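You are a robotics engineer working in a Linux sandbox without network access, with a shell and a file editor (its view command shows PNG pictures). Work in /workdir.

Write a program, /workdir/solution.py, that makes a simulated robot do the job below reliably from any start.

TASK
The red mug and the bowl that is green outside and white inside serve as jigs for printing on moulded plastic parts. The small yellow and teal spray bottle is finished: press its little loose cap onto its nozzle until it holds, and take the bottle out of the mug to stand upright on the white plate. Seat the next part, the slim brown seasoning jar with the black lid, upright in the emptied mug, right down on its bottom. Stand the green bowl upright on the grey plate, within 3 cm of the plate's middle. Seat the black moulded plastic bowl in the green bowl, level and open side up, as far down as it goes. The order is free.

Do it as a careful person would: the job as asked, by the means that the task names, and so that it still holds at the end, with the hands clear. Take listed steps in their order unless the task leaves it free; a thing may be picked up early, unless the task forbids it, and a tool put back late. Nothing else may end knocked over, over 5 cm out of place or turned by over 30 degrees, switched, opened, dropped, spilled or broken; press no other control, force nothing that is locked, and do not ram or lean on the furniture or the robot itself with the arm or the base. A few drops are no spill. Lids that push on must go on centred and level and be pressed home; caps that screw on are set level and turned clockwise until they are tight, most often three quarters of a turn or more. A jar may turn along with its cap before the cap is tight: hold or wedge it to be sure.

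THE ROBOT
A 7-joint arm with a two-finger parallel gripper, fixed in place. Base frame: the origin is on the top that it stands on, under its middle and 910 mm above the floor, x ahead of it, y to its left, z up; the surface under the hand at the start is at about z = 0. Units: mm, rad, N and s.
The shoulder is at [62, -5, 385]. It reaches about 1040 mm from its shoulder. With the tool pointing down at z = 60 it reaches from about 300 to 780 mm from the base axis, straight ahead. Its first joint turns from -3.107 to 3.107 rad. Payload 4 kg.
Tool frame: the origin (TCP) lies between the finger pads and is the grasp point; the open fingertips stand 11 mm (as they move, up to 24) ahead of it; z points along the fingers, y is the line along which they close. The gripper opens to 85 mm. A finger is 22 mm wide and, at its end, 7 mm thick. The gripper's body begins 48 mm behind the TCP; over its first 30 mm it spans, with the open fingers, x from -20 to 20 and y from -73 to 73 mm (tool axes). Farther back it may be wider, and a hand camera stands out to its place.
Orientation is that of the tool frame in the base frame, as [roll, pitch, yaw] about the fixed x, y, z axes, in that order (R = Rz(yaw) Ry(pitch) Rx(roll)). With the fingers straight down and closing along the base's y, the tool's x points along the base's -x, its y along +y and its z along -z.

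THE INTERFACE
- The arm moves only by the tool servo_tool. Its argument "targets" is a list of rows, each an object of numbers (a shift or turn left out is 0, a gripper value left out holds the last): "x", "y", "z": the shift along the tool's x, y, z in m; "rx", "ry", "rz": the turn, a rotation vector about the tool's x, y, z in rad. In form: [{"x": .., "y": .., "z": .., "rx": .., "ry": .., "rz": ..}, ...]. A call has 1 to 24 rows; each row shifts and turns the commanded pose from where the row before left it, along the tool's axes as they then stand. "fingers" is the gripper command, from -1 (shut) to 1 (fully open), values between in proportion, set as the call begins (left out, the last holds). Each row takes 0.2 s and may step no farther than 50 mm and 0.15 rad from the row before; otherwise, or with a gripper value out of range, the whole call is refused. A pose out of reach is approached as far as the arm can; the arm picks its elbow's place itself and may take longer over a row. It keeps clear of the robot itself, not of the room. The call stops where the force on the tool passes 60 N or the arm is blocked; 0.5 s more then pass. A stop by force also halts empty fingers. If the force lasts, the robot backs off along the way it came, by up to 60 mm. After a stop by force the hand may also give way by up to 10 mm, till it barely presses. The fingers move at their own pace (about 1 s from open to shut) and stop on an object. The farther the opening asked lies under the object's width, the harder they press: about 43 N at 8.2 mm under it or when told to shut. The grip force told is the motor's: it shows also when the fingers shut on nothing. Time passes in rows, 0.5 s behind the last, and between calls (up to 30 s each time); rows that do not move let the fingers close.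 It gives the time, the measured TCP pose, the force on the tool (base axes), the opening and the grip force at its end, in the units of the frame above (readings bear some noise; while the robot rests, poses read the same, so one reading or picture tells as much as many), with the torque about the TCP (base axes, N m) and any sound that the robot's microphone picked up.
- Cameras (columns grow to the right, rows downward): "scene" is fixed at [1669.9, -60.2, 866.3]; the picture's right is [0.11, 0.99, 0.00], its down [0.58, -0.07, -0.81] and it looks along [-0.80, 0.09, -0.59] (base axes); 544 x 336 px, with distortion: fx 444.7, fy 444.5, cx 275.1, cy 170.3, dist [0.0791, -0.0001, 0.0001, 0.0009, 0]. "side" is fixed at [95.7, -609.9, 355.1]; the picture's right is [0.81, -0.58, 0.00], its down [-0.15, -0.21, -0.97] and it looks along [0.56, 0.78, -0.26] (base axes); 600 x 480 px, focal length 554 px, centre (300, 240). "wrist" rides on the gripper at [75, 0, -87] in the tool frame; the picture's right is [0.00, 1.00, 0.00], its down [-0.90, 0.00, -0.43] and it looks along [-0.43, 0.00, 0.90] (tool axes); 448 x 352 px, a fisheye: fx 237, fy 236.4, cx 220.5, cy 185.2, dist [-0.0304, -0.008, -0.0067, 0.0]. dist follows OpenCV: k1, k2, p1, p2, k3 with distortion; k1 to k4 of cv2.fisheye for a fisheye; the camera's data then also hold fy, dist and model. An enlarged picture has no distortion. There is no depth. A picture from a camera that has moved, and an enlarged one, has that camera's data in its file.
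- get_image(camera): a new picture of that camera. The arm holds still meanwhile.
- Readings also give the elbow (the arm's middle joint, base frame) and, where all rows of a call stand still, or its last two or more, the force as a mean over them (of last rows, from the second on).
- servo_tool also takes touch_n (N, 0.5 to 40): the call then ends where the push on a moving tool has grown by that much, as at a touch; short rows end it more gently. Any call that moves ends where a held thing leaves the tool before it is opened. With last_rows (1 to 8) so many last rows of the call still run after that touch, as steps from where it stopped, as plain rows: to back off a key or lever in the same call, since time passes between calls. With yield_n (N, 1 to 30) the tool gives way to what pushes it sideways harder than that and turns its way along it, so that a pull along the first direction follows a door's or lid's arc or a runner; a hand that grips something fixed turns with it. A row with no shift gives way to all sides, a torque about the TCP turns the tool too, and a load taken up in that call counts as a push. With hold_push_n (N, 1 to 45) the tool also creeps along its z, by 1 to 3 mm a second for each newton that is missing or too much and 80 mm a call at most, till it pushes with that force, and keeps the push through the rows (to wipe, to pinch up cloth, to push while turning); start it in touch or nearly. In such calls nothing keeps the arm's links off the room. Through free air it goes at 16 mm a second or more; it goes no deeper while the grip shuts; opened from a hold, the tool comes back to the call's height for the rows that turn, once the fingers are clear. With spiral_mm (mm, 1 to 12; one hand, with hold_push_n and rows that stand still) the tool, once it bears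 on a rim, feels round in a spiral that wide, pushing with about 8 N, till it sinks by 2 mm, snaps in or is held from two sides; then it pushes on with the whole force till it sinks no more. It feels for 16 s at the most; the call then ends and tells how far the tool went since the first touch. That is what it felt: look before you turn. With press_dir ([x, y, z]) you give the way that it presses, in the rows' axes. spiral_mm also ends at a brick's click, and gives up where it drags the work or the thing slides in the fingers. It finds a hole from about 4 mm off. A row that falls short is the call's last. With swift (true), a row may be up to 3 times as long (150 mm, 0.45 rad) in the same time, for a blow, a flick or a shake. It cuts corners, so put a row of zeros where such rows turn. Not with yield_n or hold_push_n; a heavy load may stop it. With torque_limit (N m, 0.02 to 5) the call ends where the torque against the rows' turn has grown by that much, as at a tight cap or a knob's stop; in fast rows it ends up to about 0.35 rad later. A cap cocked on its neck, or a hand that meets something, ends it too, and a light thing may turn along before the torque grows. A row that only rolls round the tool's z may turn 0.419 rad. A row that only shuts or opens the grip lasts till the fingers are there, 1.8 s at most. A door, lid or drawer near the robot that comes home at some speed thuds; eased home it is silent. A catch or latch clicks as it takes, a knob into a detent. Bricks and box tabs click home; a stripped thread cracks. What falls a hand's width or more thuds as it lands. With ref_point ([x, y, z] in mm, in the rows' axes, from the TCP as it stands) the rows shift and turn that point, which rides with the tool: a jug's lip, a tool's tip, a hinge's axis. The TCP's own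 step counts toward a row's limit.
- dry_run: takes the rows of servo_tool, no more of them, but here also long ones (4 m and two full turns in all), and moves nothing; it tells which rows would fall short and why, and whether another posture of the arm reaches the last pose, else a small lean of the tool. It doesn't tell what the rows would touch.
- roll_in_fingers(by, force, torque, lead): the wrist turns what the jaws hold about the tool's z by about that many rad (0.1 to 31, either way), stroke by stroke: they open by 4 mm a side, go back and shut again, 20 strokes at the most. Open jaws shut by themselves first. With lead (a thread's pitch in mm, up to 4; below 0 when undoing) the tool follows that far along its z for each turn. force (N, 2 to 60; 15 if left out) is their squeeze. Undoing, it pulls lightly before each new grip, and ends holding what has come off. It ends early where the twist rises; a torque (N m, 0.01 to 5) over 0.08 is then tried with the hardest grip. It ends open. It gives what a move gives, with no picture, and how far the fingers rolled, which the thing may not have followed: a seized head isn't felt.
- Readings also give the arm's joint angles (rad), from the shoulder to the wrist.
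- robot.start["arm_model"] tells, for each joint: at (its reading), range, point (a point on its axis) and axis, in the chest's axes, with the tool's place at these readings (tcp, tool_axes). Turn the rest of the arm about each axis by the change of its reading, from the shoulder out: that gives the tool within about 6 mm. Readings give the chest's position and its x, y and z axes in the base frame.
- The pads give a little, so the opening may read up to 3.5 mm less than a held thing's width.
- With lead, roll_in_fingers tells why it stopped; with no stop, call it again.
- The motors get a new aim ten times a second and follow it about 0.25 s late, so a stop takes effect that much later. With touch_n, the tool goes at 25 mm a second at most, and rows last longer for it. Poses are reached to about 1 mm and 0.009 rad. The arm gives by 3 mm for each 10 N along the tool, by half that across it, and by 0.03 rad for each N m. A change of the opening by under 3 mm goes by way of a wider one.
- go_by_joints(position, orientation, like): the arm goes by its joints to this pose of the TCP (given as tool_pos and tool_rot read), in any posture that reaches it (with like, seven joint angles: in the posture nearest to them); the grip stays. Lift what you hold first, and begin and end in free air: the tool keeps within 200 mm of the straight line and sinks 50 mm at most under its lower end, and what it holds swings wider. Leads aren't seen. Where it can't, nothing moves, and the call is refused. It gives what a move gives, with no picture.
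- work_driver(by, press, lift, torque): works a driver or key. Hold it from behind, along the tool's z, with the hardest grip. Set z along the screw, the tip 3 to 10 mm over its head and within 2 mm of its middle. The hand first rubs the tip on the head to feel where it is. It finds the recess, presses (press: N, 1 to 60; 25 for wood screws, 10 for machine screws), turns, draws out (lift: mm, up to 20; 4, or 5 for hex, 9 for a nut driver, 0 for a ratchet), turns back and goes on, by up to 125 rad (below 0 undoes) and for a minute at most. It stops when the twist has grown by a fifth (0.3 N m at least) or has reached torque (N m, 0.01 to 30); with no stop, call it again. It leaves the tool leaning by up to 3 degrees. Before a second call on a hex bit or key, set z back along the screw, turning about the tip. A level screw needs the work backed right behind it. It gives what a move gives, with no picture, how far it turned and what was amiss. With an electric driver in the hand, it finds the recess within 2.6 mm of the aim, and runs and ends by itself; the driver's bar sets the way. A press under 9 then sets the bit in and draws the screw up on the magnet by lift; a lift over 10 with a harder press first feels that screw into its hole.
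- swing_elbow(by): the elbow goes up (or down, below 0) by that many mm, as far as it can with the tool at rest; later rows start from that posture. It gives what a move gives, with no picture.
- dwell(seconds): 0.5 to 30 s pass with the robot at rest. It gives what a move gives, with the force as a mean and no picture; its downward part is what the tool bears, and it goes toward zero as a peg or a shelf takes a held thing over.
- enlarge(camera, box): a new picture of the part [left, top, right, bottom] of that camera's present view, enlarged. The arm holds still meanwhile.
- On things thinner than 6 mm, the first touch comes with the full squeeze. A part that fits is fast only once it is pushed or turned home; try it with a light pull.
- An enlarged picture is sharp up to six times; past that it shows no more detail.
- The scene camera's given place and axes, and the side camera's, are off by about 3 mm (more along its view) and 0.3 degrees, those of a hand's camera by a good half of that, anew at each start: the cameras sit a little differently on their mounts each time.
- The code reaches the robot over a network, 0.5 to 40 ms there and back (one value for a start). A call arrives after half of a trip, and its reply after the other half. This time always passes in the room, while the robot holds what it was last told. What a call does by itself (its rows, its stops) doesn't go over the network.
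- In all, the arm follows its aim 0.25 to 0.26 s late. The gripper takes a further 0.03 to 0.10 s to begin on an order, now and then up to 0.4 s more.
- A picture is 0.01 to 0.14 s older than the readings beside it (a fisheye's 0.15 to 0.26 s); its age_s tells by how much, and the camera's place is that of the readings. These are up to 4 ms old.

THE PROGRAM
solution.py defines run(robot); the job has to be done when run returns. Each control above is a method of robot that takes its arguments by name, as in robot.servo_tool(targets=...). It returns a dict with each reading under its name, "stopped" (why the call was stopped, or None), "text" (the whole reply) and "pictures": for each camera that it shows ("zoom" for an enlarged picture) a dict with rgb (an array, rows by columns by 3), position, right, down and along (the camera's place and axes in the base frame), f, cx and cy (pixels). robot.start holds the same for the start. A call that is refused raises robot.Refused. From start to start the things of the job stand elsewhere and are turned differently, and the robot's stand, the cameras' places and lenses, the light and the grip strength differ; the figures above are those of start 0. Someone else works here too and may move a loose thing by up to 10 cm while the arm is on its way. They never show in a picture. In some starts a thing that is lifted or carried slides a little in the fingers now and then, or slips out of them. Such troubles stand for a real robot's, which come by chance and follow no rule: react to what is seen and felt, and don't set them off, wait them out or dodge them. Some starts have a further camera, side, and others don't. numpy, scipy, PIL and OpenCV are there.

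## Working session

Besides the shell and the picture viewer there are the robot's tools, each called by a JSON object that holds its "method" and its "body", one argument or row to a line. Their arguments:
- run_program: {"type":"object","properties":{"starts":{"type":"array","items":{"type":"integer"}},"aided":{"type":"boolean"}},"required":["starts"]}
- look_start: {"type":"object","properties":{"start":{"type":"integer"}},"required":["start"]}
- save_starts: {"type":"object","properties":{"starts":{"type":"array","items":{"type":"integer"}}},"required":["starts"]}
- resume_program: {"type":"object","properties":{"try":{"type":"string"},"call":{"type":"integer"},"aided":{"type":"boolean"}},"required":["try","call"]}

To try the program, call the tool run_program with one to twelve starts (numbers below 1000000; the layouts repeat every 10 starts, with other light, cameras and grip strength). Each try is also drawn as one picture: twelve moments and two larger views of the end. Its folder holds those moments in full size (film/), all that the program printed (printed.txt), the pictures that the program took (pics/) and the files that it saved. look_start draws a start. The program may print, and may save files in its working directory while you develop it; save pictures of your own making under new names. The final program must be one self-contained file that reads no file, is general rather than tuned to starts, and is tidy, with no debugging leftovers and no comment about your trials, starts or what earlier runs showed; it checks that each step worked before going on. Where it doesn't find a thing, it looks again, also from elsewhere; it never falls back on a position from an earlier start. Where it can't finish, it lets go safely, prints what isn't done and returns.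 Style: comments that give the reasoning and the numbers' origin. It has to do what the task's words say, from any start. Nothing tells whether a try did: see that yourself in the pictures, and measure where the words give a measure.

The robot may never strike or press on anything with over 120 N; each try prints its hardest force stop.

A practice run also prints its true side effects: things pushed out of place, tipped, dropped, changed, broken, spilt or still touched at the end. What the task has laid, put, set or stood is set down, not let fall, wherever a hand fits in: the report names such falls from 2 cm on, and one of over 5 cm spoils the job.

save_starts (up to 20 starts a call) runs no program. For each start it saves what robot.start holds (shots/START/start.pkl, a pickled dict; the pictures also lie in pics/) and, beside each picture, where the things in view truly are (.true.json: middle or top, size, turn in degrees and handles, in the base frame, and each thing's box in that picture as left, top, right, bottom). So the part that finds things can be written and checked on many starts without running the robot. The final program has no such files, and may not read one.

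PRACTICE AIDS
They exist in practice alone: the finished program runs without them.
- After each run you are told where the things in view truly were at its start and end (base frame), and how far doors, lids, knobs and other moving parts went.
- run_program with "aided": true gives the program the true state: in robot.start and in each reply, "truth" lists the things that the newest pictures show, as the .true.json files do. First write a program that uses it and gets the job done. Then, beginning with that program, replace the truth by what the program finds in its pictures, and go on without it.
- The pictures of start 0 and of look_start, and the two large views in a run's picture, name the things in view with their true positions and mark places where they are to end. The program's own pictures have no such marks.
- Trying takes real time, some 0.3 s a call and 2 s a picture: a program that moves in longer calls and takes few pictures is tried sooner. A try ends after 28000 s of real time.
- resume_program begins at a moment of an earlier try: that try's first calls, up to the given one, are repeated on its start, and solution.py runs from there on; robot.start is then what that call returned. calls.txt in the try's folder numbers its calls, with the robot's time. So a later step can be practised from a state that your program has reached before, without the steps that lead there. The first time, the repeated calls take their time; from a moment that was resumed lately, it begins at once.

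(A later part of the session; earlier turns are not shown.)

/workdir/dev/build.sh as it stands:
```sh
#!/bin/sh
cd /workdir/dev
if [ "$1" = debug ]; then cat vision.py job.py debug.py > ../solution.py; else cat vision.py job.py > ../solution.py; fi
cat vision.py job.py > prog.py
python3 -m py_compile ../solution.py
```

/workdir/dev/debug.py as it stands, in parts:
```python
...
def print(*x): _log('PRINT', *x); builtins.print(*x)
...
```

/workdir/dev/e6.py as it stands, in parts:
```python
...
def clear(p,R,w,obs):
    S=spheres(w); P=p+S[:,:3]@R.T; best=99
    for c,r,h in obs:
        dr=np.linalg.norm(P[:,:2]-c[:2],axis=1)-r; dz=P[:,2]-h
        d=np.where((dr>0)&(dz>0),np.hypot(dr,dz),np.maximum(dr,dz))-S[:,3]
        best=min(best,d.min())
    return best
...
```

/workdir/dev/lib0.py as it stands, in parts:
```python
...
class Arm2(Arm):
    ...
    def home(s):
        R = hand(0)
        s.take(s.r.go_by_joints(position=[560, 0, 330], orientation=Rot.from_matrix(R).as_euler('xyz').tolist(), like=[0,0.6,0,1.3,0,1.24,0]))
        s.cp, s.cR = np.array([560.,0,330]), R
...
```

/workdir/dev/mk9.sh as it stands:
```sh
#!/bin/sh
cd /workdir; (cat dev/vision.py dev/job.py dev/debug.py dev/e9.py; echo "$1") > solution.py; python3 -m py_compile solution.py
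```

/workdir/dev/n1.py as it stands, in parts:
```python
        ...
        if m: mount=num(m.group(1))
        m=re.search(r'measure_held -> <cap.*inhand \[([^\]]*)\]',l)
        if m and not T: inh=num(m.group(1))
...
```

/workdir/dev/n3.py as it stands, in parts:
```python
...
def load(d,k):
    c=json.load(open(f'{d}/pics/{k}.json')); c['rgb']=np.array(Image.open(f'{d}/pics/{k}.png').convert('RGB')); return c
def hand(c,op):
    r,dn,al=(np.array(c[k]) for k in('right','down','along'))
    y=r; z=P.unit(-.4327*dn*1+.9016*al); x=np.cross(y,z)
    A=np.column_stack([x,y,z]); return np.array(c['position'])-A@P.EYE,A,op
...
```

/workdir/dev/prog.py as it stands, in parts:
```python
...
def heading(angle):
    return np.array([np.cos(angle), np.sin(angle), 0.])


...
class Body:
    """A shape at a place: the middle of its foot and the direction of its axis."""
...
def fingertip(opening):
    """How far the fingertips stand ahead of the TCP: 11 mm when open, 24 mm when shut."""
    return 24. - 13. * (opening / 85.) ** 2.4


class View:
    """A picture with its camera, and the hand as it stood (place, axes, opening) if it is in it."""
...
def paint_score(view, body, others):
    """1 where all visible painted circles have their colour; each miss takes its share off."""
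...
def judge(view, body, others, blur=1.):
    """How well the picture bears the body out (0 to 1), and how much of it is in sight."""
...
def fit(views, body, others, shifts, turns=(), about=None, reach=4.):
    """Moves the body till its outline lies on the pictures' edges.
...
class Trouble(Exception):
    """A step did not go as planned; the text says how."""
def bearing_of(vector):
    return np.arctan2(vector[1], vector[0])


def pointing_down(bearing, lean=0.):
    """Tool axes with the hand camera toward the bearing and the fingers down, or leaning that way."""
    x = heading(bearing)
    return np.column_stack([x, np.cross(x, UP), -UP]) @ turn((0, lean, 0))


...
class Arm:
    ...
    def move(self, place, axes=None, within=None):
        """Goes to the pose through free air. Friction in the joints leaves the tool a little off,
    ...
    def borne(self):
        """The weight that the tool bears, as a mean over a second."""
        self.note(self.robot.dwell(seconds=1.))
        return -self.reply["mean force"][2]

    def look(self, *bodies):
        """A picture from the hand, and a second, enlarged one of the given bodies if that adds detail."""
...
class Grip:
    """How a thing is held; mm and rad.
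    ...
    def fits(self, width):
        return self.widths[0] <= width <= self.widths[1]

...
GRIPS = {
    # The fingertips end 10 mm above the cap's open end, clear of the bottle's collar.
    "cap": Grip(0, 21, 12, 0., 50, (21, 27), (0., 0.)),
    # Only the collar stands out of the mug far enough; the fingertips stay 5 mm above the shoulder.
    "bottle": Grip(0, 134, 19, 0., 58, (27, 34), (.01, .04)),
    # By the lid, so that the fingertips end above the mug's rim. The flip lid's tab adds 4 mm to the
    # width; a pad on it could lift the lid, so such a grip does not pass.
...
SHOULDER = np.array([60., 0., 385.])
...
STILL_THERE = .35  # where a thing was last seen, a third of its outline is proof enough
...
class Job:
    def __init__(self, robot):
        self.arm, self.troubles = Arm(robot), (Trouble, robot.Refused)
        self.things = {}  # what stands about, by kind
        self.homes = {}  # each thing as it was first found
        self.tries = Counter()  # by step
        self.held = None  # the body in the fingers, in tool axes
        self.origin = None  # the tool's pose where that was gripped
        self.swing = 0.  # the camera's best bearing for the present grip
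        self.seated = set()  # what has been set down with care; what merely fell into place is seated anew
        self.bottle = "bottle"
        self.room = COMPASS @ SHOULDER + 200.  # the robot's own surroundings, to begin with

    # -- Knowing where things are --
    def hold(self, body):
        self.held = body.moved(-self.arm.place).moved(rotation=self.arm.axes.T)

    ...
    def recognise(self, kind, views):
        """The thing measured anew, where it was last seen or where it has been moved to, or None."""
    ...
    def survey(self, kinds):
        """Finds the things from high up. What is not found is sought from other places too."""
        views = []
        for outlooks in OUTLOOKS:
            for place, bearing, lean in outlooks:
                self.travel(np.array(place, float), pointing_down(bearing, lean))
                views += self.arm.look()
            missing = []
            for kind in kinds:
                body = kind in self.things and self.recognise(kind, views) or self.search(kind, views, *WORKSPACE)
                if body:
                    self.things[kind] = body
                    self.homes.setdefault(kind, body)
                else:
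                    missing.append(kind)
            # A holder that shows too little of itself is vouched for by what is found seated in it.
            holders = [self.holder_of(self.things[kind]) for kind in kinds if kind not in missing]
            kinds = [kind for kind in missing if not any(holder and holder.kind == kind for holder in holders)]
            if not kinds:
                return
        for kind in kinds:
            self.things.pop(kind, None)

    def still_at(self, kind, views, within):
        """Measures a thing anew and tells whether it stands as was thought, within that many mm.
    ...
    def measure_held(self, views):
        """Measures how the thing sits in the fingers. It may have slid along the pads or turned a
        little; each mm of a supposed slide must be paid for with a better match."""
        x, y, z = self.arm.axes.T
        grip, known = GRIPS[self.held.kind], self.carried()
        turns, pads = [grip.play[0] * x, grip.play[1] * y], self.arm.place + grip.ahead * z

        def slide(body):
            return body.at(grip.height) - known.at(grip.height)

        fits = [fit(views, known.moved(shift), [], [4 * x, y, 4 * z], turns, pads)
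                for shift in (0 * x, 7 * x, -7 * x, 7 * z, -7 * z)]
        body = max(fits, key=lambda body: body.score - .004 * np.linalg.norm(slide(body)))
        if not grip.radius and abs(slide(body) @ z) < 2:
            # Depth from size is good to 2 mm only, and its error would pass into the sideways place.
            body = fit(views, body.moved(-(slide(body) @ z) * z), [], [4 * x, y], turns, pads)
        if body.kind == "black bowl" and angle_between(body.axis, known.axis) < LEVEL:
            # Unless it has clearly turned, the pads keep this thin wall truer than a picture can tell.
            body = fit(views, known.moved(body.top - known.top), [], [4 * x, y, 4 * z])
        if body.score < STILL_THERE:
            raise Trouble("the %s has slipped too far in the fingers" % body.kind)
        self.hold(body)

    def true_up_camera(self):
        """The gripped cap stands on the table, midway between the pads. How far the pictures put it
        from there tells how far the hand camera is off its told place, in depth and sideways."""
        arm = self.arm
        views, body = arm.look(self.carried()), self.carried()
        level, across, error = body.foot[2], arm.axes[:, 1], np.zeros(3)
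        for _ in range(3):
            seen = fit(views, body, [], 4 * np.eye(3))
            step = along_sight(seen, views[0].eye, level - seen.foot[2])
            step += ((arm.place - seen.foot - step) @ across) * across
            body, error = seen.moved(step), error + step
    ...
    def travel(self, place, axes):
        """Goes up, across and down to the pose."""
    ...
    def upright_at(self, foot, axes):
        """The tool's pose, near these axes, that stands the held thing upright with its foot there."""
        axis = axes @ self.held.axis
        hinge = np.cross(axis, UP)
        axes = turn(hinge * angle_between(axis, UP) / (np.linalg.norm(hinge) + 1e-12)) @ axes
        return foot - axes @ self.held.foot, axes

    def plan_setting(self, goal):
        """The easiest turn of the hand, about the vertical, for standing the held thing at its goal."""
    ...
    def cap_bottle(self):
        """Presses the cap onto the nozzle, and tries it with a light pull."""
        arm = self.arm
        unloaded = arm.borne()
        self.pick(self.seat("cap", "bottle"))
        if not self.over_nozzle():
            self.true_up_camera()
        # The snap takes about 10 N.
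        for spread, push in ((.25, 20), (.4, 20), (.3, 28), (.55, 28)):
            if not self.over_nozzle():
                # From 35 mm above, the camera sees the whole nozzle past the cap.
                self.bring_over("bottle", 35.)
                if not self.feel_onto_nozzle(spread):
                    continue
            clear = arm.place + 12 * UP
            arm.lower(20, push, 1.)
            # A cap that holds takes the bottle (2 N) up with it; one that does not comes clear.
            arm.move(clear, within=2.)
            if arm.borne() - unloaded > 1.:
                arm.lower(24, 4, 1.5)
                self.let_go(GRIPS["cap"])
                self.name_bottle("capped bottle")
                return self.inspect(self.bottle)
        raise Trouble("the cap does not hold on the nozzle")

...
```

View /workdir/dev/z252b.png

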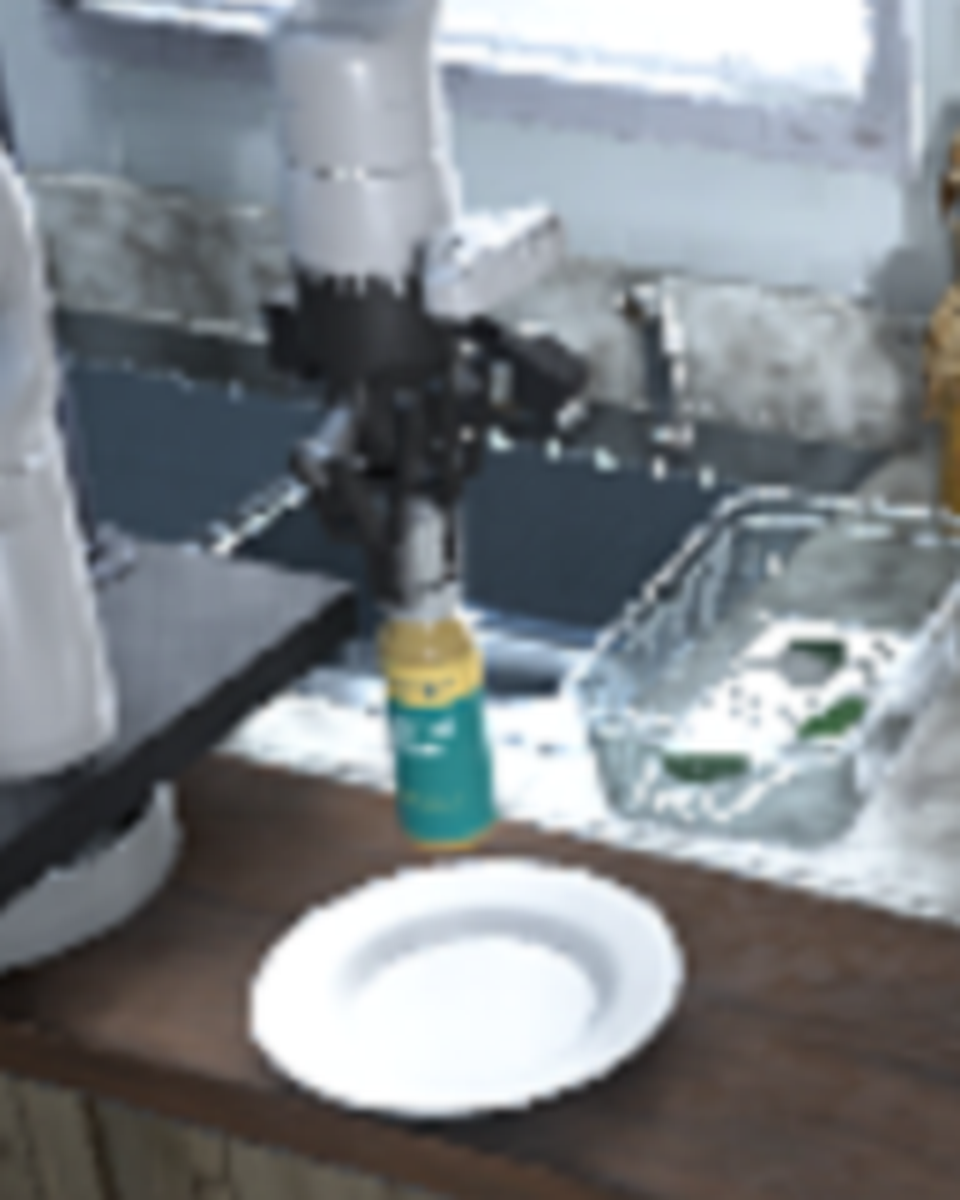

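```bash
cd /workdir && cat > dev/n4.py <<'E'
import sys; sys.path.insert(0,'dev')
from n3 import *
d='runs/047_start255'
ks=['219_wrist','222_wrist','226_wrist','229_wrist','232_wrist']
V=[]
for k in ks:
    c=load(d,k); V.append(P.View(c,hand(c,30)))
pl=P.Body('white plate',(409,10,0)); b=P.Body('capped bottle',(409,10,6))
for k,v in zip(ks,V):
    print(k,v.hand[0],'plate',np.round(P.judge(v,pl,[b]),2).tolist(),round(P.paint_score(v,pl,[b]),2),'bottle',np.round(P.judge(v,b,[pl]),2).tolist(),round(P.paint_score(v,b,[pl]),2))
for n in (2,5):
    f=P.fit(V[:n],b,[pl],P.FLAT,reach=7.); g=P.fit(V[:n],pl,[b],P.FLAT,reach=7.); print(n,f.foot,round(f.score,2),g.foot,round(g.score,2))
sheet=Image.new('RGB',(448*3,352*2))
for i,k in enumerate(ks+['091_wrist']): sheet.paste(Image.open(f'{d}/pics/{k}.png').convert('RGB'),(448*(i%3),352*(i//3)))
sheet.save('dev/z255.png')
E
python3 dev/n4.py; tail -22 runs/047_start255/calls.txt | tr '\n' ';'
```

```text
219_wrist [703.7  98.2 300.3] plate [0.99, 0.14] 1.0 bottle [0.0, 0.0] 1.0
222_wrist [519.   82.8 328.5] plate [0.98, 0.64] 1.0 bottle [0.73, 0.11] 1.0
226_wrist [ 660.9 -112.6  297.9] plate [0.99, 0.24] 1.0 bottle [0.0, 0.0] 1.0
229_wrist [620.3 211.4 299.4] plate [0.99, 0.15] 1.0 bottle [0.0, 0.0] 1.0
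232_wrist [421.2 -21.6 329.4] plate [0.98, 0.94] 1.0 bottle [0.56, 0.84] 0.94
2 [408.4   9.6   6. ] 0.06 [411.9  10.6   0. ] 0.99
5 [410.9  10.5   6. ] 0.35 [412.   10.4   0. ] 0.98
181 218.7 s servo_tool;182 220.0 s servo_tool;183 221.1 s servo_tool;184 222.1 s dwell;185 222.1 s get_image;186 222.2 s enlarge;187 223.5 s servo_tool;188 225.7 s servo_tool;189 226.7 s dwell;190 226.7 s get_image;191 228.6 s servo_tool;192 229.6 s dwell;193 229.6 s get_image;194 249.9 s servo_tool;195 251.0 s dwell;196 251.0 s get_image;197 253.7 s servo_tool;198 254.7 s dwell;199 254.7 s get_image;200 257.4 s servo_tool;201 258.4 s dwell;202 258.4 s get_image;
```

View /workdir/dev/z255.png

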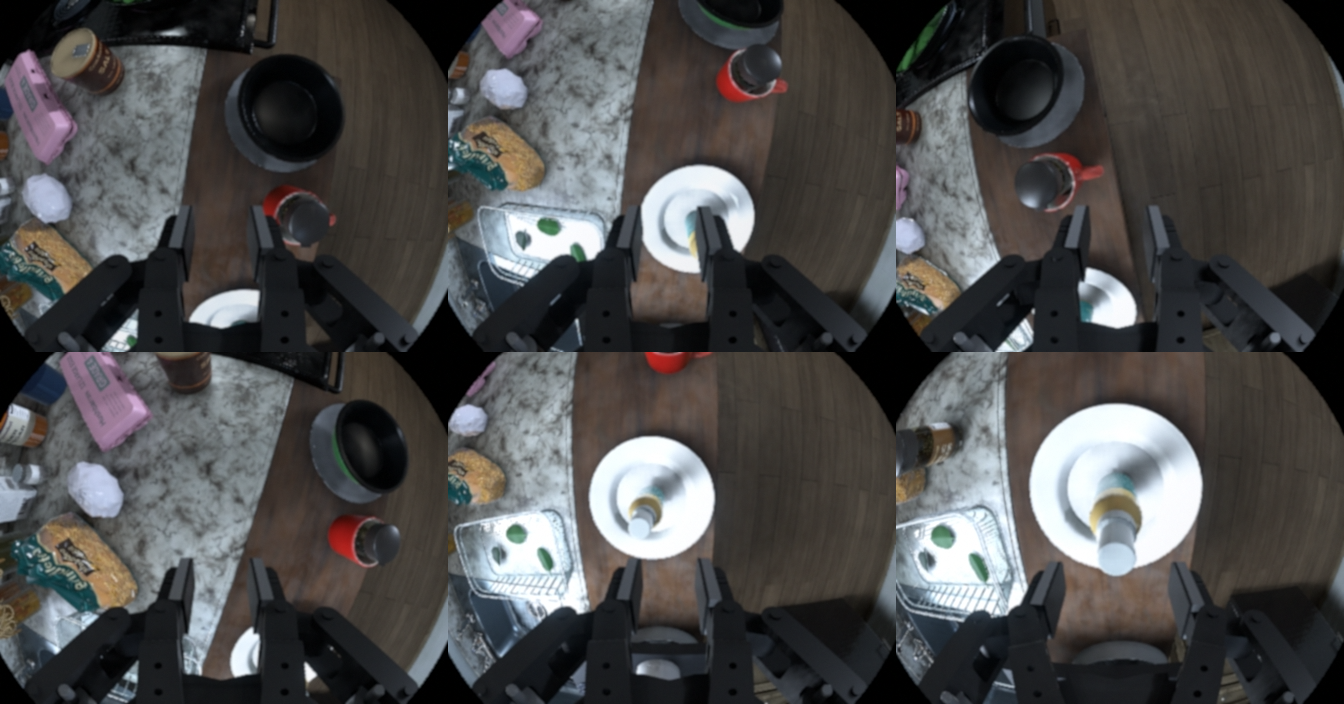

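```bash
cd /workdir && cp dev/job.py dev/job_v10.py && python3 - <<'E'
p='dev/job.py'; s=open(p).read()
def rep(a,b):
    global s
    assert s.count(a)==1,(s.count(a),a); s=s.replace(a,b)
rep('''    # Only the collar stands out of the mug far enough; the fingertips stay 5 mm above the shoulder.
    "bottle": Grip(0, 134, 19, 0., 58, (27, 34), (.01, .04)),
''','''    # The capped bottle is too tall for the fingers to reach past its collar. They take 14 mm of
    # the collar's 15, down to just above the shoulder, which leaves the most room for a slide.
    "bottle": Grip(0, 133, 16, 0., 58, (27, 34), (.01, .04)),
''')
rep('''        self.bottle = "bottle"
        self.room''','''        self.bottle = "bottle"
        self.tare = 0.  # what the empty hand seems to bear
        self.room''')
rep('''        for kind in kinds:
            self.things.pop(kind, None)

''','''        for kind in kinds:
            body = kind in self.things and not self.held and self.recognise(kind, self.look_at(self.things[kind]))
            if body:
                self.things[kind] = body
            else:
                self.things.pop(kind, None)

    def look_at(self, body):
        """Pictures from right above a body, where the fingers do not hide it. Far out, the hand
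        stays short of it and leans."""
        bearing = bearing_of(body.foot - SHOULDER)
        lean = np.interp(np.linalg.norm(body.foot[:2]), (500, 850), (0., .35))
        self.travel(np.append(body.foot[:2], 270.) - 300 * lean * heading(bearing), pointing_down(bearing, lean))
        return self.arm.look(body)

''')
rep('''        if body.score < STILL_THERE:
            raise Trouble("the %s has slipped too far in the fingers" % body.kind)
        self.hold(body)
''','''        if body.score < STILL_THERE:
            if body.kind == "capped bottle" and GRIPS["cap"].fits(self.arm.opening) and not self.bears_bottle():
                # Sliding off its collar, the bottle has left the cap behind. That goes back to its own place.
                self.bottle, home = "bottle", self.homes["cap"]
                self.hold(Body("cap", self.arm.place + fingertip(self.arm.opening) * z, -z))
                self.origin = self.upright_at(home.foot, self.plan_setting(home))
                raise Trouble("the bottle has fallen off its cap")
            raise Trouble("the %s has slipped too far in the fingers" % body.kind)
        self.hold(body)

    def bears_bottle(self):
        """Whether the bottle, which weighs 2 N, hangs on the hand."""
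        return self.arm.borne() - self.tare > 1.
''')
rep('''        unloaded = arm.borne()
''','''        self.tare = arm.borne()
''')
rep('''            # A cap that holds takes the bottle (2 N) up with it; one that does not comes clear.
            arm.move(clear, within=2.)
            if arm.borne() - unloaded > 1.:
''','''            # A cap that holds takes the bottle up with it; one that does not comes clear.
            arm.move(clear, within=2.)
            if self.bears_bottle():
''')
open(p,'w').write(s)
E
sh dev/build.sh debug && awk 'length>120' dev/prog.py; cat dev/lg.sh; cat dev/fin.py | head -40
```

```text
#!/bin/sh
# lg.sh RUN FROM TO : compact log
awk -v a=$2 -v b=$3 '$1>=a && $1<=b' /workdir/runs/*$1/log.txt | grep -v "  measure <" | sed 's/stopped in row/ROW/; s/: the force on the tool changed by as much *a* */ touch/; s/np.float64//g; s/  */ /g; s/ T \[[^]]*\]//' | cut -c1-${4:-170}
import sys,glob,re,pickle,numpy as np
sys.path.insert(0,'/workdir/dev')
from rec import *
for d in sorted(glob.glob('/workdir/runs/%s*'%sys.argv[1])):
    T=Rec(d).truth(10**6); c=lambda k:np.array(T[TN[k]]['centre']); t=lambda k:T[TN[k]]['tilt']
    mug=c('mug')-18.5*heading(np.radians(T['mug']['yaw']))
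    f=lambda k,b:'%s d%.0f z%.0f t%d'%(k[:5],np.linalg.norm((c(k)-b)[:2]),c(k)[2],t(k))
    print(d[-11:],f('cap',c('bottle')),'|',f('bottle',c('white plate')),'|',f('jar',mug),'|',f('green bowl',c('grey plate')),'|',f('black bowl',c('green bowl')))
```

{"method": "run_program", "body": {
  "starts": [252,255,163,160,103,127,114,116,118,119],
  "aided": true
}}

```text
start 252: the program ran to its end; ended at 304 s after 232 calls; force stops 0; side effects: none; picture: runs/050_start252/film.png
truly, at the start (base frame, mm): throat spray bottle middle [730.0, -20.0, 83.0], turned 0.0 degrees; small serving plate middle [335.0, -17.0, 13.0], turned -172.0 degrees; seasoning jar middle [604.0, 231.0, 63.0], turned -104.0 degrees; mug middle [730.0, -38.0, 48.0], turned -90.0 degrees; cereal bowl middle [900.0, 200.0, 34.0], turned 0.0 degrees; side plate middle [890.0, 10.0, 10.0], turned 0.0 degrees; black plastic bowl middle [762.0, 307.0, 30.0], turned 0.0 degrees; seasoning jar flip lid middle [604.0, 231.0, 130.0], turned to -0.0 degrees (shut 0.0, open 150.0); clear salad tub middle [360.0, 317.0, 43.0], turned 95.0 degrees; spinach leaf middle [390.0, 313.0, 8.0], turned 90.0 degrees; bag of shredded cheese middle [544.0, 438.0, 54.0]; spinach leaf middle [328.0, 246.0, 9.0], turned 21.0 degrees; spinach leaf middle [338.0, 398.0, 9.0], turned 160.0 degrees; crumpled clear bag middle [678.0, 437.0, 41.0]; lid middle [720.0, 100.0, 16.0], turned 0.0 degrees
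truly, at the end (base frame, mm): throat spray bottle middle [336.0, -17.0, 82.0], turned 0.0 degrees; small serving plate middle [335.0, -17.0, 13.0], turned -171.0 degrees; seasoning jar middle [735.0, -18.0, 70.0], turned -127.0 degrees; mug middle [730.0, -38.0, 48.0], turned -90.0 degrees; cereal bowl middle [893.0, 10.0, 40.0], turned -52.0 degrees; side plate middle [890.0, 10.0, 10.0], turned 0.0 degrees; black plastic bowl middle [892.0, 10.0, 64.0], turned -55.0 degrees; lid middle [336.0, -17.0, 166.0], turned -79.0 degrees; seasoning jar flip lid middle [734.0, -18.0, 137.0], turned to -0.0 degrees (shut 0.0, open 150.0); spinach leaf middle [328.0, 246.0, 9.0], turned 21.0 degrees
truly, parts that move: seasoning jar flip lid turns from 0 (shut) to 150 (open) degrees: -0 at the start, -0 to -0 on the way, -0 at the end; salt canister spout turns from 0 (shut) to 60 (open) degrees: -0 at the start, -0 to -0 on the way, -0 at the end; egg carton lid turns from 0 (shut) to 165 (open) degrees: 6.9 at the start, 6.9 to 6.9 on the way, 6.9 at the end
Trouble: the thing left the fingers

start 255: the program ran to its end; ended at 261 s after 204 calls; force stops 0; side effects: none; picture: runs/050_start255/film.png
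truly, at the start (base frame, mm): throat spray bottle middle [680.0, -20.0, 83.0], turned 0.0 degrees; small serving plate middle [409.0, 10.0, 13.0], turned 73.0 degrees; seasoning jar middle [503.0, 263.0, 63.0], turned -59.0 degrees; mug middle [680.0, -38.0, 48.0], turned -90.0 degrees; cereal bowl middle [850.0, 200.0, 34.0], turned 0.0 degrees; side plate middle [840.0, 10.0, 10.0], turned 0.0 degrees; black plastic bowl middle [712.0, 307.0, 30.0], turned 0.0 degrees
truly, at the end (base frame, mm): throat spray bottle middle [408.0, 10.0, 82.0], turned 0.0 degrees; small serving plate middle [409.0, 10.0, 13.0], turned 73.0 degrees; seasoning jar middle [684.0, -20.0, 70.0], turned -89.0 degrees; mug middle [680.0, -38.0, 48.0], turned -90.0 degrees; cereal bowl middle [841.0, 11.0, 40.0], turned -51.0 degrees; side plate middle [840.0, 10.0, 10.0], turned 0.0 degrees; black plastic bowl middle [841.0, 11.0, 64.0], turned -56.0 degrees; lid middle [408.0, 10.0, 166.0], turned -79.0 degrees; seasoning jar flip lid middle [684.0, -20.0, 137.0], turned to 0.0 degrees (shut 0.0, open 150.0); spinach leaf middle [278.0, 246.0, 9.0], turned 21.0 degrees
truly, parts that move: seasoning jar flip lid turns from 0 (shut) to 150 (open) degrees: -0 at the start, -0 to -0 on the way, 0 at the end; salt canister spout turns from 0 (shut) to 60 (open) degrees: -0 at the start, -0 to -0 on the way, -0 at the end; egg carton lid turns from 0 (shut) to 165 (open) degrees: 6.9 at the start, 6.9 to 6.9 on the way, 6.9 at the end

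start 163: the program ran to its end; ended at 352 s after 290 calls; force stops 0; side effects: none; picture: runs/050_start163/film.png
truly, at the start (base frame, mm): throat spray bottle middle [680.0, -70.0, 83.0], turned 0.0 degrees; small serving plate middle [475.0, -20.0, 13.0], turned -91.0 degrees; seasoning jar middle [542.0, 189.0, 63.0], turned -143.0 degrees; mug middle [680.0, -88.0, 48.0], turned -90.0 degrees; cereal bowl middle [850.0, 150.0, 34.0], turned 0.0 degrees; side plate middle [849.0, -79.0, 10.0], turned 90.0 degrees; black plastic bowl middle [712.0, 257.0, 30.0], turned 0.0 degrees; seasoning jar flip lid middle [542.0, 189.0, 130.0], turned to -0.0 degrees (shut 0.0, open 150.0); bag of shredded cheese middle [494.0, 388.0, 54.0]; clear salad tub middle [310.0, 267.0, 43.0], turned 95.0 degrees; spinach leaf middle [340.0, 263.0, 8.0], turned 90.0 degrees; crumpled clear bag middle [628.0, 387.0, 41.0]; short pepper oil bottle middle [319.0, 556.0, 126.0], turned 50.0 degrees; spinach leaf middle [288.0, 348.0, 9.0], turned 160.0 degrees; wide herb oil bottle middle [439.0, 609.0, 129.0], turned 50.0 degrees; spinach leaf middle [278.0, 196.0, 9.0], turned 21.0 degrees
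truly, at the end (base frame, mm): throat spray bottle middle [475.0, -20.0, 82.0], turned 10.0 degrees; small serving plate middle [475.0, -20.0, 13.0], turned -91.0 degrees; seasoning jar middle [682.0, -71.0, 70.0], turned 94.0 degrees; mug middle [680.0, -88.0, 48.0], turned -90.0 degrees; cereal bowl middle [855.0, -78.0, 40.0], turned -35.0 degrees; side plate middle [849.0, -79.0, 10.0], turned 90.0 degrees; black plastic bowl middle [856.0, -78.0, 64.0], turned -76.0 degrees; lid middle [475.0, -20.0, 166.0], turned -79.0 degrees; seasoning jar flip lid middle [682.0, -71.0, 137.0], turned to -0.0 degrees (shut 0.0, open 150.0); spinach leaf middle [340.0, 263.0, 8.0], turned 90.0 degrees; clear salad tub middle [310.0, 267.0, 43.0], turned 95.0 degrees; spinach leaf middle [278.0, 196.0, 9.0], turned 21.0 degrees; bag of shredded cheese middle [494.0, 388.0, 54.0]; crumpled clear bag middle [628.0, 387.0, 41.0]
truly, parts that move: seasoning jar flip lid turns from 0 (shut) to 150 (open) degrees: -0 at the start, -0 to 0.1 on the way, -0 at the end; salt canister spout turns from 0 (shut) to 60 (open) degrees: -0 at the start, -0 to -0 on the way, -0 at the end; egg carton lid turns from 0 (shut) to 165 (open) degrees: -0 at the start, -0 to -0 on the way, -0 at the end
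Trouble: the thing left the fingers

start 160: the program ran to its end; ended at 232 s after 193 calls; force stops 0; side effects: none; picture: runs/050_start160/film.png
truly, at the start (base frame, mm): throat spray bottle middle [680.0, -70.0, 83.0], turned 0.0 degrees; small serving plate middle [464.0, -74.0, 13.0], turned 4.0 degrees; seasoning jar middle [582.0, 88.0, 63.0], turned 87.0 degrees; mug middle [680.0, -88.0, 48.0], turned -90.0 degrees; cereal bowl middle [850.0, 150.0, 34.0], turned 0.0 degrees; side plate middle [840.0, -40.0, 10.0], turned 0.0 degrees; black plastic bowl middle [712.0, 257.0, 30.0], turned 0.0 degrees; seasoning jar flip lid middle [582.0, 88.0, 130.0], turned to -0.0 degrees (shut 0.0, open 150.0); lid middle [670.0, 50.0, 16.0], turned 0.0 degrees; spinach leaf middle [340.0, 263.0, 8.0], turned 90.0 degrees; spinach leaf middle [278.0, 196.0, 9.0], turned 21.0 degrees; clear salad tub middle [310.0, 267.0, 43.0], turned 95.0 degrees; bag of shredded cheese middle [494.0, 388.0, 54.0]; crumpled clear bag middle [628.0, 387.0, 41.0]; salt canister spout middle [880.0, 279.0, 137.0], turned to -0.0 degrees (shut 0.0, open 60.0)
truly, at the end (base frame, mm): throat spray bottle middle [463.0, -76.0, 82.0], turned 0.0 degrees; small serving plate middle [464.0, -74.0, 13.0], turned 4.0 degrees; seasoning jar middle [682.0, -69.0, 70.0], turned 68.0 degrees; mug middle [680.0, -88.0, 48.0], turned -90.0 degrees; cereal bowl middle [843.0, -39.0, 40.0], turned -51.0 degrees; side plate middle [840.0, -40.0, 10.0], turned 0.0 degrees; black plastic bowl middle [844.0, -39.0, 64.0], turned -54.0 degrees; lid middle [463.0, -76.0, 166.0], turned -119.0 degrees; seasoning jar flip lid middle [683.0, -70.0, 137.0], turned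 to 0.0 degrees (shut 0.0, open 150.0); spinach leaf middle [340.0, 263.0, 8.0], turned 90.0 degrees; clear salad tub middle [310.0, 267.0, 43.0], turned 95.0 degrees; bag of shredded cheese middle [494.0, 388.0, 54.0]; spinach leaf middle [278.0, 196.0, 9.0], turned 21.0 degrees; crumpled clear bag middle [628.0, 387.0, 41.0]
truly, parts that move: seasoning jar flip lid turns from 0 (shut) to 150 (open) degrees: -0 at the start, -0 to -0 on the way, 0 at the end; salt canister spout turns from 0 (shut) to 60 (open) degrees: -0 at the start, -0 to -0 on the way, -0 at the end; egg carton lid turns from 0 (shut) to 165 (open) degrees: 6.9 at the start, 6.9 to 6.9 on the way, 6.9 at the end

start 103: the program ran to its end; ended at 266 s after 218 calls; force stops 0; side effects: none; picture: runs/050_start103/film.png
truly, at the start (base frame, mm): throat spray bottle middle [680.0, -70.0, 83.0], turned 0.0 degrees; small serving plate middle [475.0, -20.0, 13.0], turned -91.0 degrees; seasoning jar middle [542.0, 189.0, 63.0], turned -143.0 degrees; mug middle [680.0, -88.0, 48.0], turned -90.0 degrees; cereal bowl middle [850.0, 150.0, 34.0], turned 0.0 degrees; side plate middle [849.0, -79.0, 10.0], turned 90.0 degrees; black plastic bowl middle [712.0, 257.0, 30.0], turned 0.0 degrees; seasoning jar flip lid middle [542.0, 189.0, 130.0], turned to -0.0 degrees (shut 0.0, open 150.0); lid middle [670.0, 50.0, 16.0], turned 0.0 degrees
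truly, at the end (base frame, mm): throat spray bottle middle [474.0, -19.0, 82.0], turned 9.0 degrees; small serving plate middle [475.0, -20.0, 13.0], turned -91.0 degrees; seasoning jar middle [679.0, -71.0, 70.0], turned 94.0 degrees; mug middle [680.0, -88.0, 48.0], turned -90.0 degrees; cereal bowl middle [848.0, -76.0, 40.0], turned -60.0 degrees; side plate middle [849.0, -79.0, 10.0], turned 90.0 degrees; black plastic bowl middle [848.0, -76.0, 64.0], turned -65.0 degrees; lid middle [474.0, -19.0, 166.0], turned -80.0 degrees; seasoning jar flip lid middle [680.0, -71.0, 137.0], turned to -0.0 degrees (shut 0.0, open 150.0); spinach leaf middle [340.0, 263.0, 8.0], turned 90.0 degrees; clear salad tub middle [310.0, 267.0, 43.0], turned 95.0 degrees; bag of shredded cheese middle [494.0, 388.0, 54.0]; spinach leaf middle [278.0, 196.0, 9.0], turned 21.0 degrees; crumpled clear bag middle [628.0, 387.0, 41.0]
truly, parts that move: seasoning jar flip lid turns from 0 (shut) to 150 (open) degrees: -0 at the start, -0 to 0.1 on the way, -0 at the end; salt canister spout turns from 0 (shut) to 60 (open) degrees: -0 at the start, -0 to -0 on the way, -0 at the end; egg carton lid turns from 0 (shut) to 165 (open) degrees: 6.9 at the start, 6.9 to 6.9 on the way, 6.9 at the end

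start 127: the program ran to its end; ended at 251 s after 212 calls; force stops 0; side effects: none; picture: runs/050_start127/film.png
truly, at the start (base frame, mm): throat spray bottle middle [680.0, -20.0, 83.0], turned 0.0 degrees; small serving plate middle [442.0, 39.0, 13.0], turned 92.0 degrees; seasoning jar middle [536.0, 235.0, 63.0], turned -150.0 degrees; mug middle [680.0, -38.0, 48.0], turned -90.0 degrees; cereal bowl middle [850.0, 200.0, 34.0], turned 0.0 degrees; side plate middle [840.0, 10.0, 10.0], turned 0.0 degrees; black plastic bowl middle [712.0, 307.0, 30.0], turned 0.0 degrees; seasoning jar flip lid middle [536.0, 235.0, 130.0], turned to -0.0 degrees (shut 0.0, open 150.0); bag of shredded cheese middle [494.0, 438.0, 54.0]; clear salad tub middle [310.0, 317.0, 43.0], turned 95.0 degrees; spinach leaf middle [340.0, 313.0, 8.0], turned 90.0 degrees; short pepper oil bottle middle [319.0, 606.0, 126.0], turned 50.0 degrees; crumpled clear bag middle [628.0, 437.0, 41.0]; spinach leaf middle [288.0, 398.0, 9.0], turned 160.0 degrees; wide herb oil bottle middle [439.0, 659.0, 129.0], turned 50.0 degrees; spinach leaf middle [278.0, 246.0, 9.0], turned 21.0 degrees
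truly, at the end (base frame, mm): throat spray bottle middle [442.0, 40.0, 82.0], turned 10.0 degrees; small serving plate middle [442.0, 39.0, 13.0], turned 92.0 degrees; seasoning jar middle [681.0, -15.0, 70.0], turned -92.0 degrees; mug middle [680.0, -38.0, 48.0], turned -90.0 degrees; cereal bowl middle [839.0, 10.0, 40.0], turned -50.0 degrees; side plate middle [840.0, 10.0, 10.0], turned 0.0 degrees; black plastic bowl middle [839.0, 9.0, 64.0], turned -55.0 degrees; lid middle [442.0, 40.0, 166.0], turned -68.0 degrees; seasoning jar flip lid middle [681.0, -15.0, 137.0], turned to -0.0 degrees (shut 0.0, open 150.0); spinach leaf middle [278.0, 246.0, 9.0], turned 21.0 degrees; spinach leaf middle [340.0, 313.0, 8.0], turned 90.0 degrees; clear salad tub middle [310.0, 317.0, 43.0], turned 95.0 degrees
truly, parts that move: seasoning jar flip lid turns from 0 (shut) to 150 (open) degrees: -0 at the start, -0 to -0 on the way, -0 at the end; salt canister spout turns from 0 (shut) to 60 (open) degrees: -0 at the start, -0 to -0 on the way, -0 at the end; egg carton lid turns from 0 (shut) to 165 (open) degrees: 6.9 at the start, 6.9 to 6.9 on the way, 6.9 at the end

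start 114: the program ran to its end; ended at 262 s after 215 calls; force stops 0; side effects: none; picture: runs/050_start114/film.png
truly, at the start (base frame, mm): throat spray bottle middle [630.0, -20.0, 83.0], turned 0.0 degrees; small serving plate middle [452.0, -18.0, 13.0], turned -180.0 degrees; seasoning jar middle [500.0, 175.0, 63.0], turned -167.0 degrees; mug middle [630.0, -38.0, 48.0], turned -90.0 degrees; cereal bowl middle [800.0, 200.0, 34.0], turned 0.0 degrees; side plate middle [790.0, 10.0, 10.0], turned 0.0 degrees; black plastic bowl middle [662.0, 307.0, 30.0], turned 0.0 degrees; seasoning jar flip lid middle [500.0, 175.0, 130.0], turned to -0.0 degrees (shut 0.0, open 150.0); crumpled clear bag middle [578.0, 437.0, 41.0]; salt canister spout middle [830.0, 329.0, 137.0], turned to -0.0 degrees (shut 0.0, open 60.0); bag of shredded cheese middle [444.0, 438.0, 54.0]; lid middle [620.0, 100.0, 16.0], turned 0.0 degrees; egg middle [718.0, 410.0, 33.0], turned 1.0 degrees; salt canister middle [830.0, 350.0, 69.0], turned 0.0 degrees; egg middle [712.0, 478.0, 35.0], turned 1.0 degrees; spinach leaf middle [290.0, 313.0, 8.0], turned 90.0 degrees
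truly, at the end (base frame, mm): throat spray bottle middle [453.0, -18.0, 82.0], turned 0.0 degrees; small serving plate middle [452.0, -18.0, 13.0], turned -180.0 degrees; seasoning jar middle [633.0, -21.0, 70.0], turned 83.0 degrees; mug middle [630.0, -38.0, 48.0], turned -90.0 degrees; cereal bowl middle [789.0, 12.0, 40.0], turned -50.0 degrees; side plate middle [790.0, 10.0, 10.0], turned 0.0 degrees; black plastic bowl middle [789.0, 11.0, 64.0], turned -53.0 degrees; lid middle [453.0, -18.0, 166.0], turned -79.0 degrees; seasoning jar flip lid middle [633.0, -21.0, 137.0], turned to 0.0 degrees (shut 0.0, open 150.0); salt canister spout middle [830.0, 329.0, 137.0], turned to -0.0 degrees (shut 0.0, open 60.0)
truly, parts that move: seasoning jar flip lid turns from 0 (shut) to 150 (open) degrees: -0 at the start, -0 to -0 on the way, 0 at the end; salt canister spout turns from 0 (shut) to 60 (open) degrees: -0 at the start, -0 to -0 on the way, -0 at the end; egg carton lid turns from 0 (shut) to 165 (open) degrees: 6.9 at the start, 6.9 to 6.9 on the way, 6.9 at the end

start 116: the program ran to its end; ended at 773 s after 631 calls; force stops 0; side effects: none; picture: runs/050_start116/film.png
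truly, at the start (base frame, mm): throat spray bottle middle [730.0, -20.0, 83.0], turned 0.0 degrees; small serving plate middle [361.0, 8.0, 13.0], turned -170.0 degrees; seasoning jar middle [542.0, 266.0, 63.0], turned -110.0 degrees; mug middle [730.0, -38.0, 48.0], turned -90.0 degrees; cereal bowl middle [900.0, 200.0, 34.0], turned 0.0 degrees; side plate middle [890.0, 10.0, 10.0], turned 0.0 degrees; black plastic bowl middle [716.0, 263.0, 30.0], turned 89.0 degrees; seasoning jar flip lid middle [542.0, 266.0, 130.0], turned to -0.0 degrees (shut 0.0, open 150.0); lid middle [720.0, 100.0, 16.0], turned 0.0 degrees
truly, at the end (base frame, mm): throat spray bottle middle [359.0, 6.0, 82.0], turned 6.0 degrees; small serving plate middle [361.0, 8.0, 13.0], turned -170.0 degrees; seasoning jar middle [596.0, 181.0, 29.0], turned -153.0 degrees; mug middle [724.0, -37.0, 48.0], turned -83.0 degrees; cereal bowl middle [889.0, 11.0, 40.0], turned -39.0 degrees; side plate middle [890.0, 10.0, 10.0], turned 0.0 degrees; black plastic bowl middle [889.0, 11.0, 64.0], turned 8.0 degrees; lid middle [359.0, 6.0, 166.0], turned -73.0 degrees; seasoning jar flip lid middle [563.0, 250.0, 30.0], turned to 20.1 degrees (shut 0.0, open 150.0); spinach leaf middle [328.0, 246.0, 9.0], turned 21.0 degrees; clear salad tub middle [360.0, 317.0, 43.0], turned 95.0 degrees; spinach leaf middle [390.0, 313.0, 8.0], turned 90.0 degrees
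truly, parts that move: seasoning jar flip lid turns from 0 (shut) to 150 (open) degrees: -0 at the start, -0 to 32.7 on the way, 20.1 at the end; salt canister spout turns from 0 (shut) to 60 (open) degrees: -0 at the start, -0 to -0 on the way, -0 at the end; egg carton lid turns from 0 (shut) to 165 (open) degrees: 6.9 at the start, 6.9 to 6.9 on the way, 6.9 at the end
Trouble: the thing left the fingers
Trouble: the thing left the fingers
Trouble: the jar has slipped too far in the fingers
On the way back: the thing left the fingers
Trouble: no sound grip on the jar
Trouble: no sound grip on the jar
Trouble: no sound grip on the jar
Trouble: no sound grip on the jar
Trouble: the thing left the fingers
Not done: seating the jar in or on the mug.

start 118: the program ran to its end; ended at 238 s after 199 calls; force stops 0; side effects: none; picture: runs/050_start118/film.png
truly, at the start (base frame, mm): throat spray bottle middle [680.0, -20.0, 83.0], turned 0.0 degrees; small serving plate middle [510.0, 10.0, 13.0], turned 0.0 degrees; seasoning jar middle [531.0, 176.0, 63.0], turned 128.0 degrees; mug middle [680.0, -38.0, 48.0], turned -90.0 degrees; cereal bowl middle [850.0, 200.0, 34.0], turned 0.0 degrees; side plate middle [840.0, 10.0, 10.0], turned 0.0 degrees; black plastic bowl middle [712.0, 307.0, 30.0], turned 0.0 degrees; seasoning jar flip lid middle [531.0, 176.0, 130.0], turned to -0.0 degrees (shut 0.0, open 150.0); lid middle [670.0, 100.0, 16.0], turned 0.0 degrees; bag of shredded cheese middle [494.0, 438.0, 54.0]; clear salad tub middle [310.0, 317.0, 43.0], turned 95.0 degrees; spinach leaf middle [340.0, 313.0, 8.0], turned 90.0 degrees; crumpled clear bag middle [628.0, 437.0, 41.0]; spinach leaf middle [278.0, 246.0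, 9.0], turned 21.0 degrees; salt canister spout middle [880.0, 329.0, 137.0], turned to -0.0 degrees (shut 0.0, open 60.0)
truly, at the end (base frame, mm): throat spray bottle middle [510.0, 10.0, 82.0], turned 0.0 degrees; small serving plate middle [510.0, 10.0, 13.0], turned 0.0 degrees; seasoning jar middle [680.0, -21.0, 70.0], turned 105.0 degrees; mug middle [680.0, -38.0, 48.0], turned -90.0 degrees; cereal bowl middle [842.0, 9.0, 40.0], turned -50.0 degrees; side plate middle [840.0, 10.0, 10.0], turned 0.0 degrees; black plastic bowl middle [843.0, 9.0, 64.0], turned -53.0 degrees; lid middle [510.0, 10.0, 166.0], turned -78.0 degrees; seasoning jar flip lid middle [681.0, -21.0, 137.0], turned to 0.0 degrees (shut 0.0, open 150.0); spinach leaf middle [278.0, 246.0, 9.0], turned 21.0 degrees; spinach leaf middle [340.0, 313.0, 8.0], turned 90.0 degrees; clear salad tub middle [310.0, 317.0, 43.0], turned 95.0 degrees
truly, parts that move: seasoning jar flip lid turns from 0 (shut) to 150 (open) degrees: -0 at the start, -0 to 0.1 on the way, 0 at the end; salt canister spout turns from 0 (shut) to 60 (open) degrees: -0 at the start, -0 to -0 on the way, -0 at the end; egg carton lid turns from 0 (shut) to 165 (open) degrees: 6.9 at the start, 6.9 to 6.9 on the way, 6.9 at the end

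start 119: the program ran to its end; ended at 245 s after 198 calls; force stops 0; side effects: none; picture: runs/050_start119/film.png
truly, at the start (base frame, mm): throat spray bottle middle [730.0, -20.0, 83.0], turned 0.0 degrees; small serving plate middle [494.0, 1.0, 13.0], turned -177.0 degrees; seasoning jar middle [544.0, 177.0, 63.0], turned 126.0 degrees; mug middle [730.0, -38.0, 48.0], turned -90.0 degrees; cereal bowl middle [900.0, 200.0, 34.0], turned 0.0 degrees; side plate middle [890.0, 10.0, 10.0], turned 0.0 degrees; black plastic bowl middle [719.0, 253.0, 30.0], turned 4.0 degrees; seasoning jar flip lid middle [544.0, 177.0, 130.0], turned to -0.0 degrees (shut 0.0, open 150.0); clear salad tub middle [360.0, 317.0, 43.0], turned 95.0 degrees; spinach leaf middle [390.0, 313.0, 8.0], turned 90.0 degrees; spinach leaf middle [328.0, 246.0, 9.0], turned 21.0 degrees; bag of shredded cheese middle [544.0, 438.0, 54.0]; spinach leaf middle [338.0, 398.0, 9.0], turned 160.0 degrees
truly, at the end (base frame, mm): throat spray bottle middle [493.0, 0.0, 82.0], turned 3.0 degrees; small serving plate middle [494.0, 1.0, 13.0], turned -177.0 degrees; seasoning jar middle [732.0, -21.0, 70.0], turned 104.0 degrees; mug middle [730.0, -38.0, 48.0], turned -90.0 degrees; cereal bowl middle [892.0, 7.0, 40.0], turned -54.0 degrees; side plate middle [890.0, 10.0, 10.0], turned 0.0 degrees; black plastic bowl middle [891.0, 5.0, 64.0], turned -54.0 degrees; lid middle [493.0, 0.0, 166.0], turned -76.0 degrees; seasoning jar flip lid middle [733.0, -20.0, 137.0], turned to -0.0 degrees (shut 0.0, open 150.0); spinach leaf middle [328.0, 246.0, 9.0], turned 21.0 degrees; clear salad tub middle [360.0, 317.0, 43.0], turned 95.0 degrees; spinach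 leaf middle [390.0, 313.0, 8.0], turned 90.0 degrees
truly, parts that move: seasoning jar flip lid turns from 0 (shut) to 150 (open) degrees: -0 at the start, -0 to 0.1 on the way, -0 at the end; salt canister spout turns from 0 (shut) to 60 (open) degrees: -0 at the start, -0 to -0 on the way, -0 at the end
```

```bash
cd /workdir && for f in runs/050*/log.txt; do echo "$(dirname $f | cut -c6-): $(awk '/transfer .capped/{p=1} /transfer .jar/{p=0} p' $f | grep "'fingers': -1.0\|measure_held\|SLID\|PRINT" | sed 's/.*fingers.: -1.0} /grip /; s/.*inhand/ih/; s/axis.*//; s/ T \[[^]]*\]//' | tr '\n' ' ' | tr -s ' ' | cut -c1-260)"; done; grep -n "PRINT\|transfer '\|SLID\|MOVED" runs/050_start116/log.txt | cut -c1-170 | head -60
```

```text
050_start103: grip [679. -70.4 156.5] F [0.1, -0.8, 1.8] w 30.6 ih [ 0.7 -0.3 149.5] 72 !!! SLID throat spray bottle [-1.5 -0.3 73.8] -> [-1.2 -0.3 79.8] tilt 1 at [477.0, -20.0, 191.0] ih [ -0.1 -1. 155.6] 
050_start114: grip [630.8 -20.2 156.1] F [-0.1, 0.0, 0.6] w 30.8 ih [ -0.3 0.2 149.1] ih [ -0.8 -0.6 149.1] 
050_start116: grip [729.7 -19.7 155.6] F [1.1, 0.0, 0.1] w 30.7 67 PRINT Trouble: the thing left the fingers grip [729.8 -19.3 154.9] F [1.0, -0.7, 0.5] w 30.7 103 PRINT Trouble: the thing left the fingers grip [729.2 -18.4 155.7] F [1.0, -0.2, -0.9] w 30.8 ih [ 1.5 0.5 139
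050_start118: grip [677.6 -20.6 156.7] F [0.4, -0.9, 1.2] w 30.7 ih [ 0.3 1.3 149.7] ih [ -0. 0.5 149.7] 
050_start119: grip [725.1 -19.7 156.7] F [-0.5, 0.4, 0.3] w 30.8 ih [ 1.5 0.4 149.7] ih [ 1.3 -0.5 149.7] 
050_start127: grip [677.7 -20.7 156.1] F [0.4, -0.8, 0.8] w 31.0 ih [ 1. 0.4 149.1] ih [ 0.9 -0.2 149.1] 
050_start160: grip [680.1 -71.9 155.5] F [-0.5, 1.7, -0.6] w 30.7 ih [ 0.2 -0.3 148.5] ih [ -0.7 -1.4 148.5] 
050_start163: grip [673.4 -70. 154.6] F [-0.1, 0.3, 0.0] w 30.5 ih [ 0.4 0.8 147.6] ih [ 0.4 -0.1 147.6] 
050_start252: grip [729.4 -20.9 155.9] F [1.4, -0.9, 0.1] w 30.8 63 PRINT Trouble: the thing left the fingers grip [724.4 -20.5 156.3] F [0.1, 0.3, 0.1] w 30.6 ih [ 0.4 1. 149.3] ih [ -0.6 -0.4 149.3] 
050_start255: grip [679. -19.4 156.6] F [-0.1, 1.2, 0.3] w 30.8 ih [ 0.9 -0.6 149.6] ih [ 0.9 -1.3 149.6] 
56: 41   !!! MOVED throat spray bottle [731.0, -20.0, 83.0] [729.0, -20.0, 93.0] 1
58: 42   !!! MOVED throat spray bottle [729.0, -20.0, 93.0] [730.0, -20.0, 98.0] 0
62: 45   !!! MOVED throat spray bottle [730.0, -20.0, 97.0] [730.0, -20.0, 83.0] 0
70: 51 transfer 'capped bottle' 'white plate'
94: 67 PRINT Trouble: the thing left the fingers
123: 85 transfer 'capped bottle' 'white plate'
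149:103 PRINT Trouble: the thing left the fingers
173:112 transfer 'capped bottle' 'white plate'
214:144 transfer 'jar' 'mug'
247:172     !!! SLID seasoning jar [ 1.  1. 83.] -> [-6.6  1.5 82.5] tilt 3 at [717.0, -20.0, 157.0]
249:173     !!! SLID seasoning jar [-6.6  1.5 82.5] -> [-18.    1.5  79.3] tilt 13 at [708.0, -19.0, 145.0]
250:173     !!! MOVED mug [730.0, -38.0, 48.0] [716.0, -38.0, 55.0] 16
255:177     !!! MOVED mug [717.0, -38.0, 54.0] [721.0, -40.0, 52.0] 11
260:181     !!! SLID seasoning jar [-17.9   1.4  79.4] -> [-12.3   0.9  81.5] tilt 4 at [721.0, -19.0, 71.0]
261:181     !!! MOVED mug [720.0, -40.0, 52.0] [724.0, -38.0, 48.0] 0
277:193     !!! SLID seasoning jar [-11.8   1.5  80.8] -> [15.7 28.7 91.3] tilt 33 at [683.0, -46.0, 159.0]
278:193     !!! MOVED mug [724.0, -38.0, 48.0] [721.0, -45.0, 50.0] 9
283:196 PRINT Trouble: the jar has slipped too far in the fingers
286:197     !!! SLID seasoning jar [15.6 28.2 91.3] -> [ 9.6 21.7 91. ] tilt 25 at [677.0, -39.0, 175.0]
287:197     !!! MOVED mug [721.0, -45.0, 50.0] [724.0, -37.0, 48.0] 0
289:198     !!! SLID seasoning jar [ 9.6 21.7 91. ] -> [  5.1 -29.5 238.2] tilt 90 at [600.0, 183.0, 29.0]
291:198     PRINT On the way back: the thing left the fingers
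313:207 transfer 'jar' 'mug'
434:297 PRINT Trouble: no sound grip on the jar
455:304 transfer 'jar' 'mug'
550:363 PRINT Trouble: no sound grip on the jar
572:370 transfer 'jar' 'mug'
679:444 PRINT Trouble: no sound grip on the jar
699:450 transfer 'jar' 'mug'
798:509 PRINT Trouble: no sound grip on the jar
819:516 transfer 'green bowl' 'grey plate'
840:533   !!! MOVED seasoning jar [600.0, 183.0, 29.0] [588.0, 177.0, 29.0] 90
841:533   !!! MOVED black plastic bowl [716.0, 263.0, 30.0] [642.0, 305.0, 31.0] 1
844:533 PRINT Trouble: the thing left the fingers
846:534   !!! MOVED seasoning jar [588.0, 177.0, 29.0] [593.0, 180.0, 29.0] 90
847:534   !!! MOVED cereal bowl [806.0, 190.0, 38.0] [796.0, 184.0, 34.0] 0
849:535   !!! MOVED seasoning jar [593.0, 180.0, 29.0] [599.0, 183.0, 29.0] 90
873:542 transfer 'green bowl' 'grey plate'
916:578 transfer 'black bowl' 'green bowl'
939:597   !!! MOVED seasoning jar [599.0, 183.0, 29.0] [596.0, 181.0, 29.0] 90
996:631 PRINT Not done: seating the jar in or on the mug.
```

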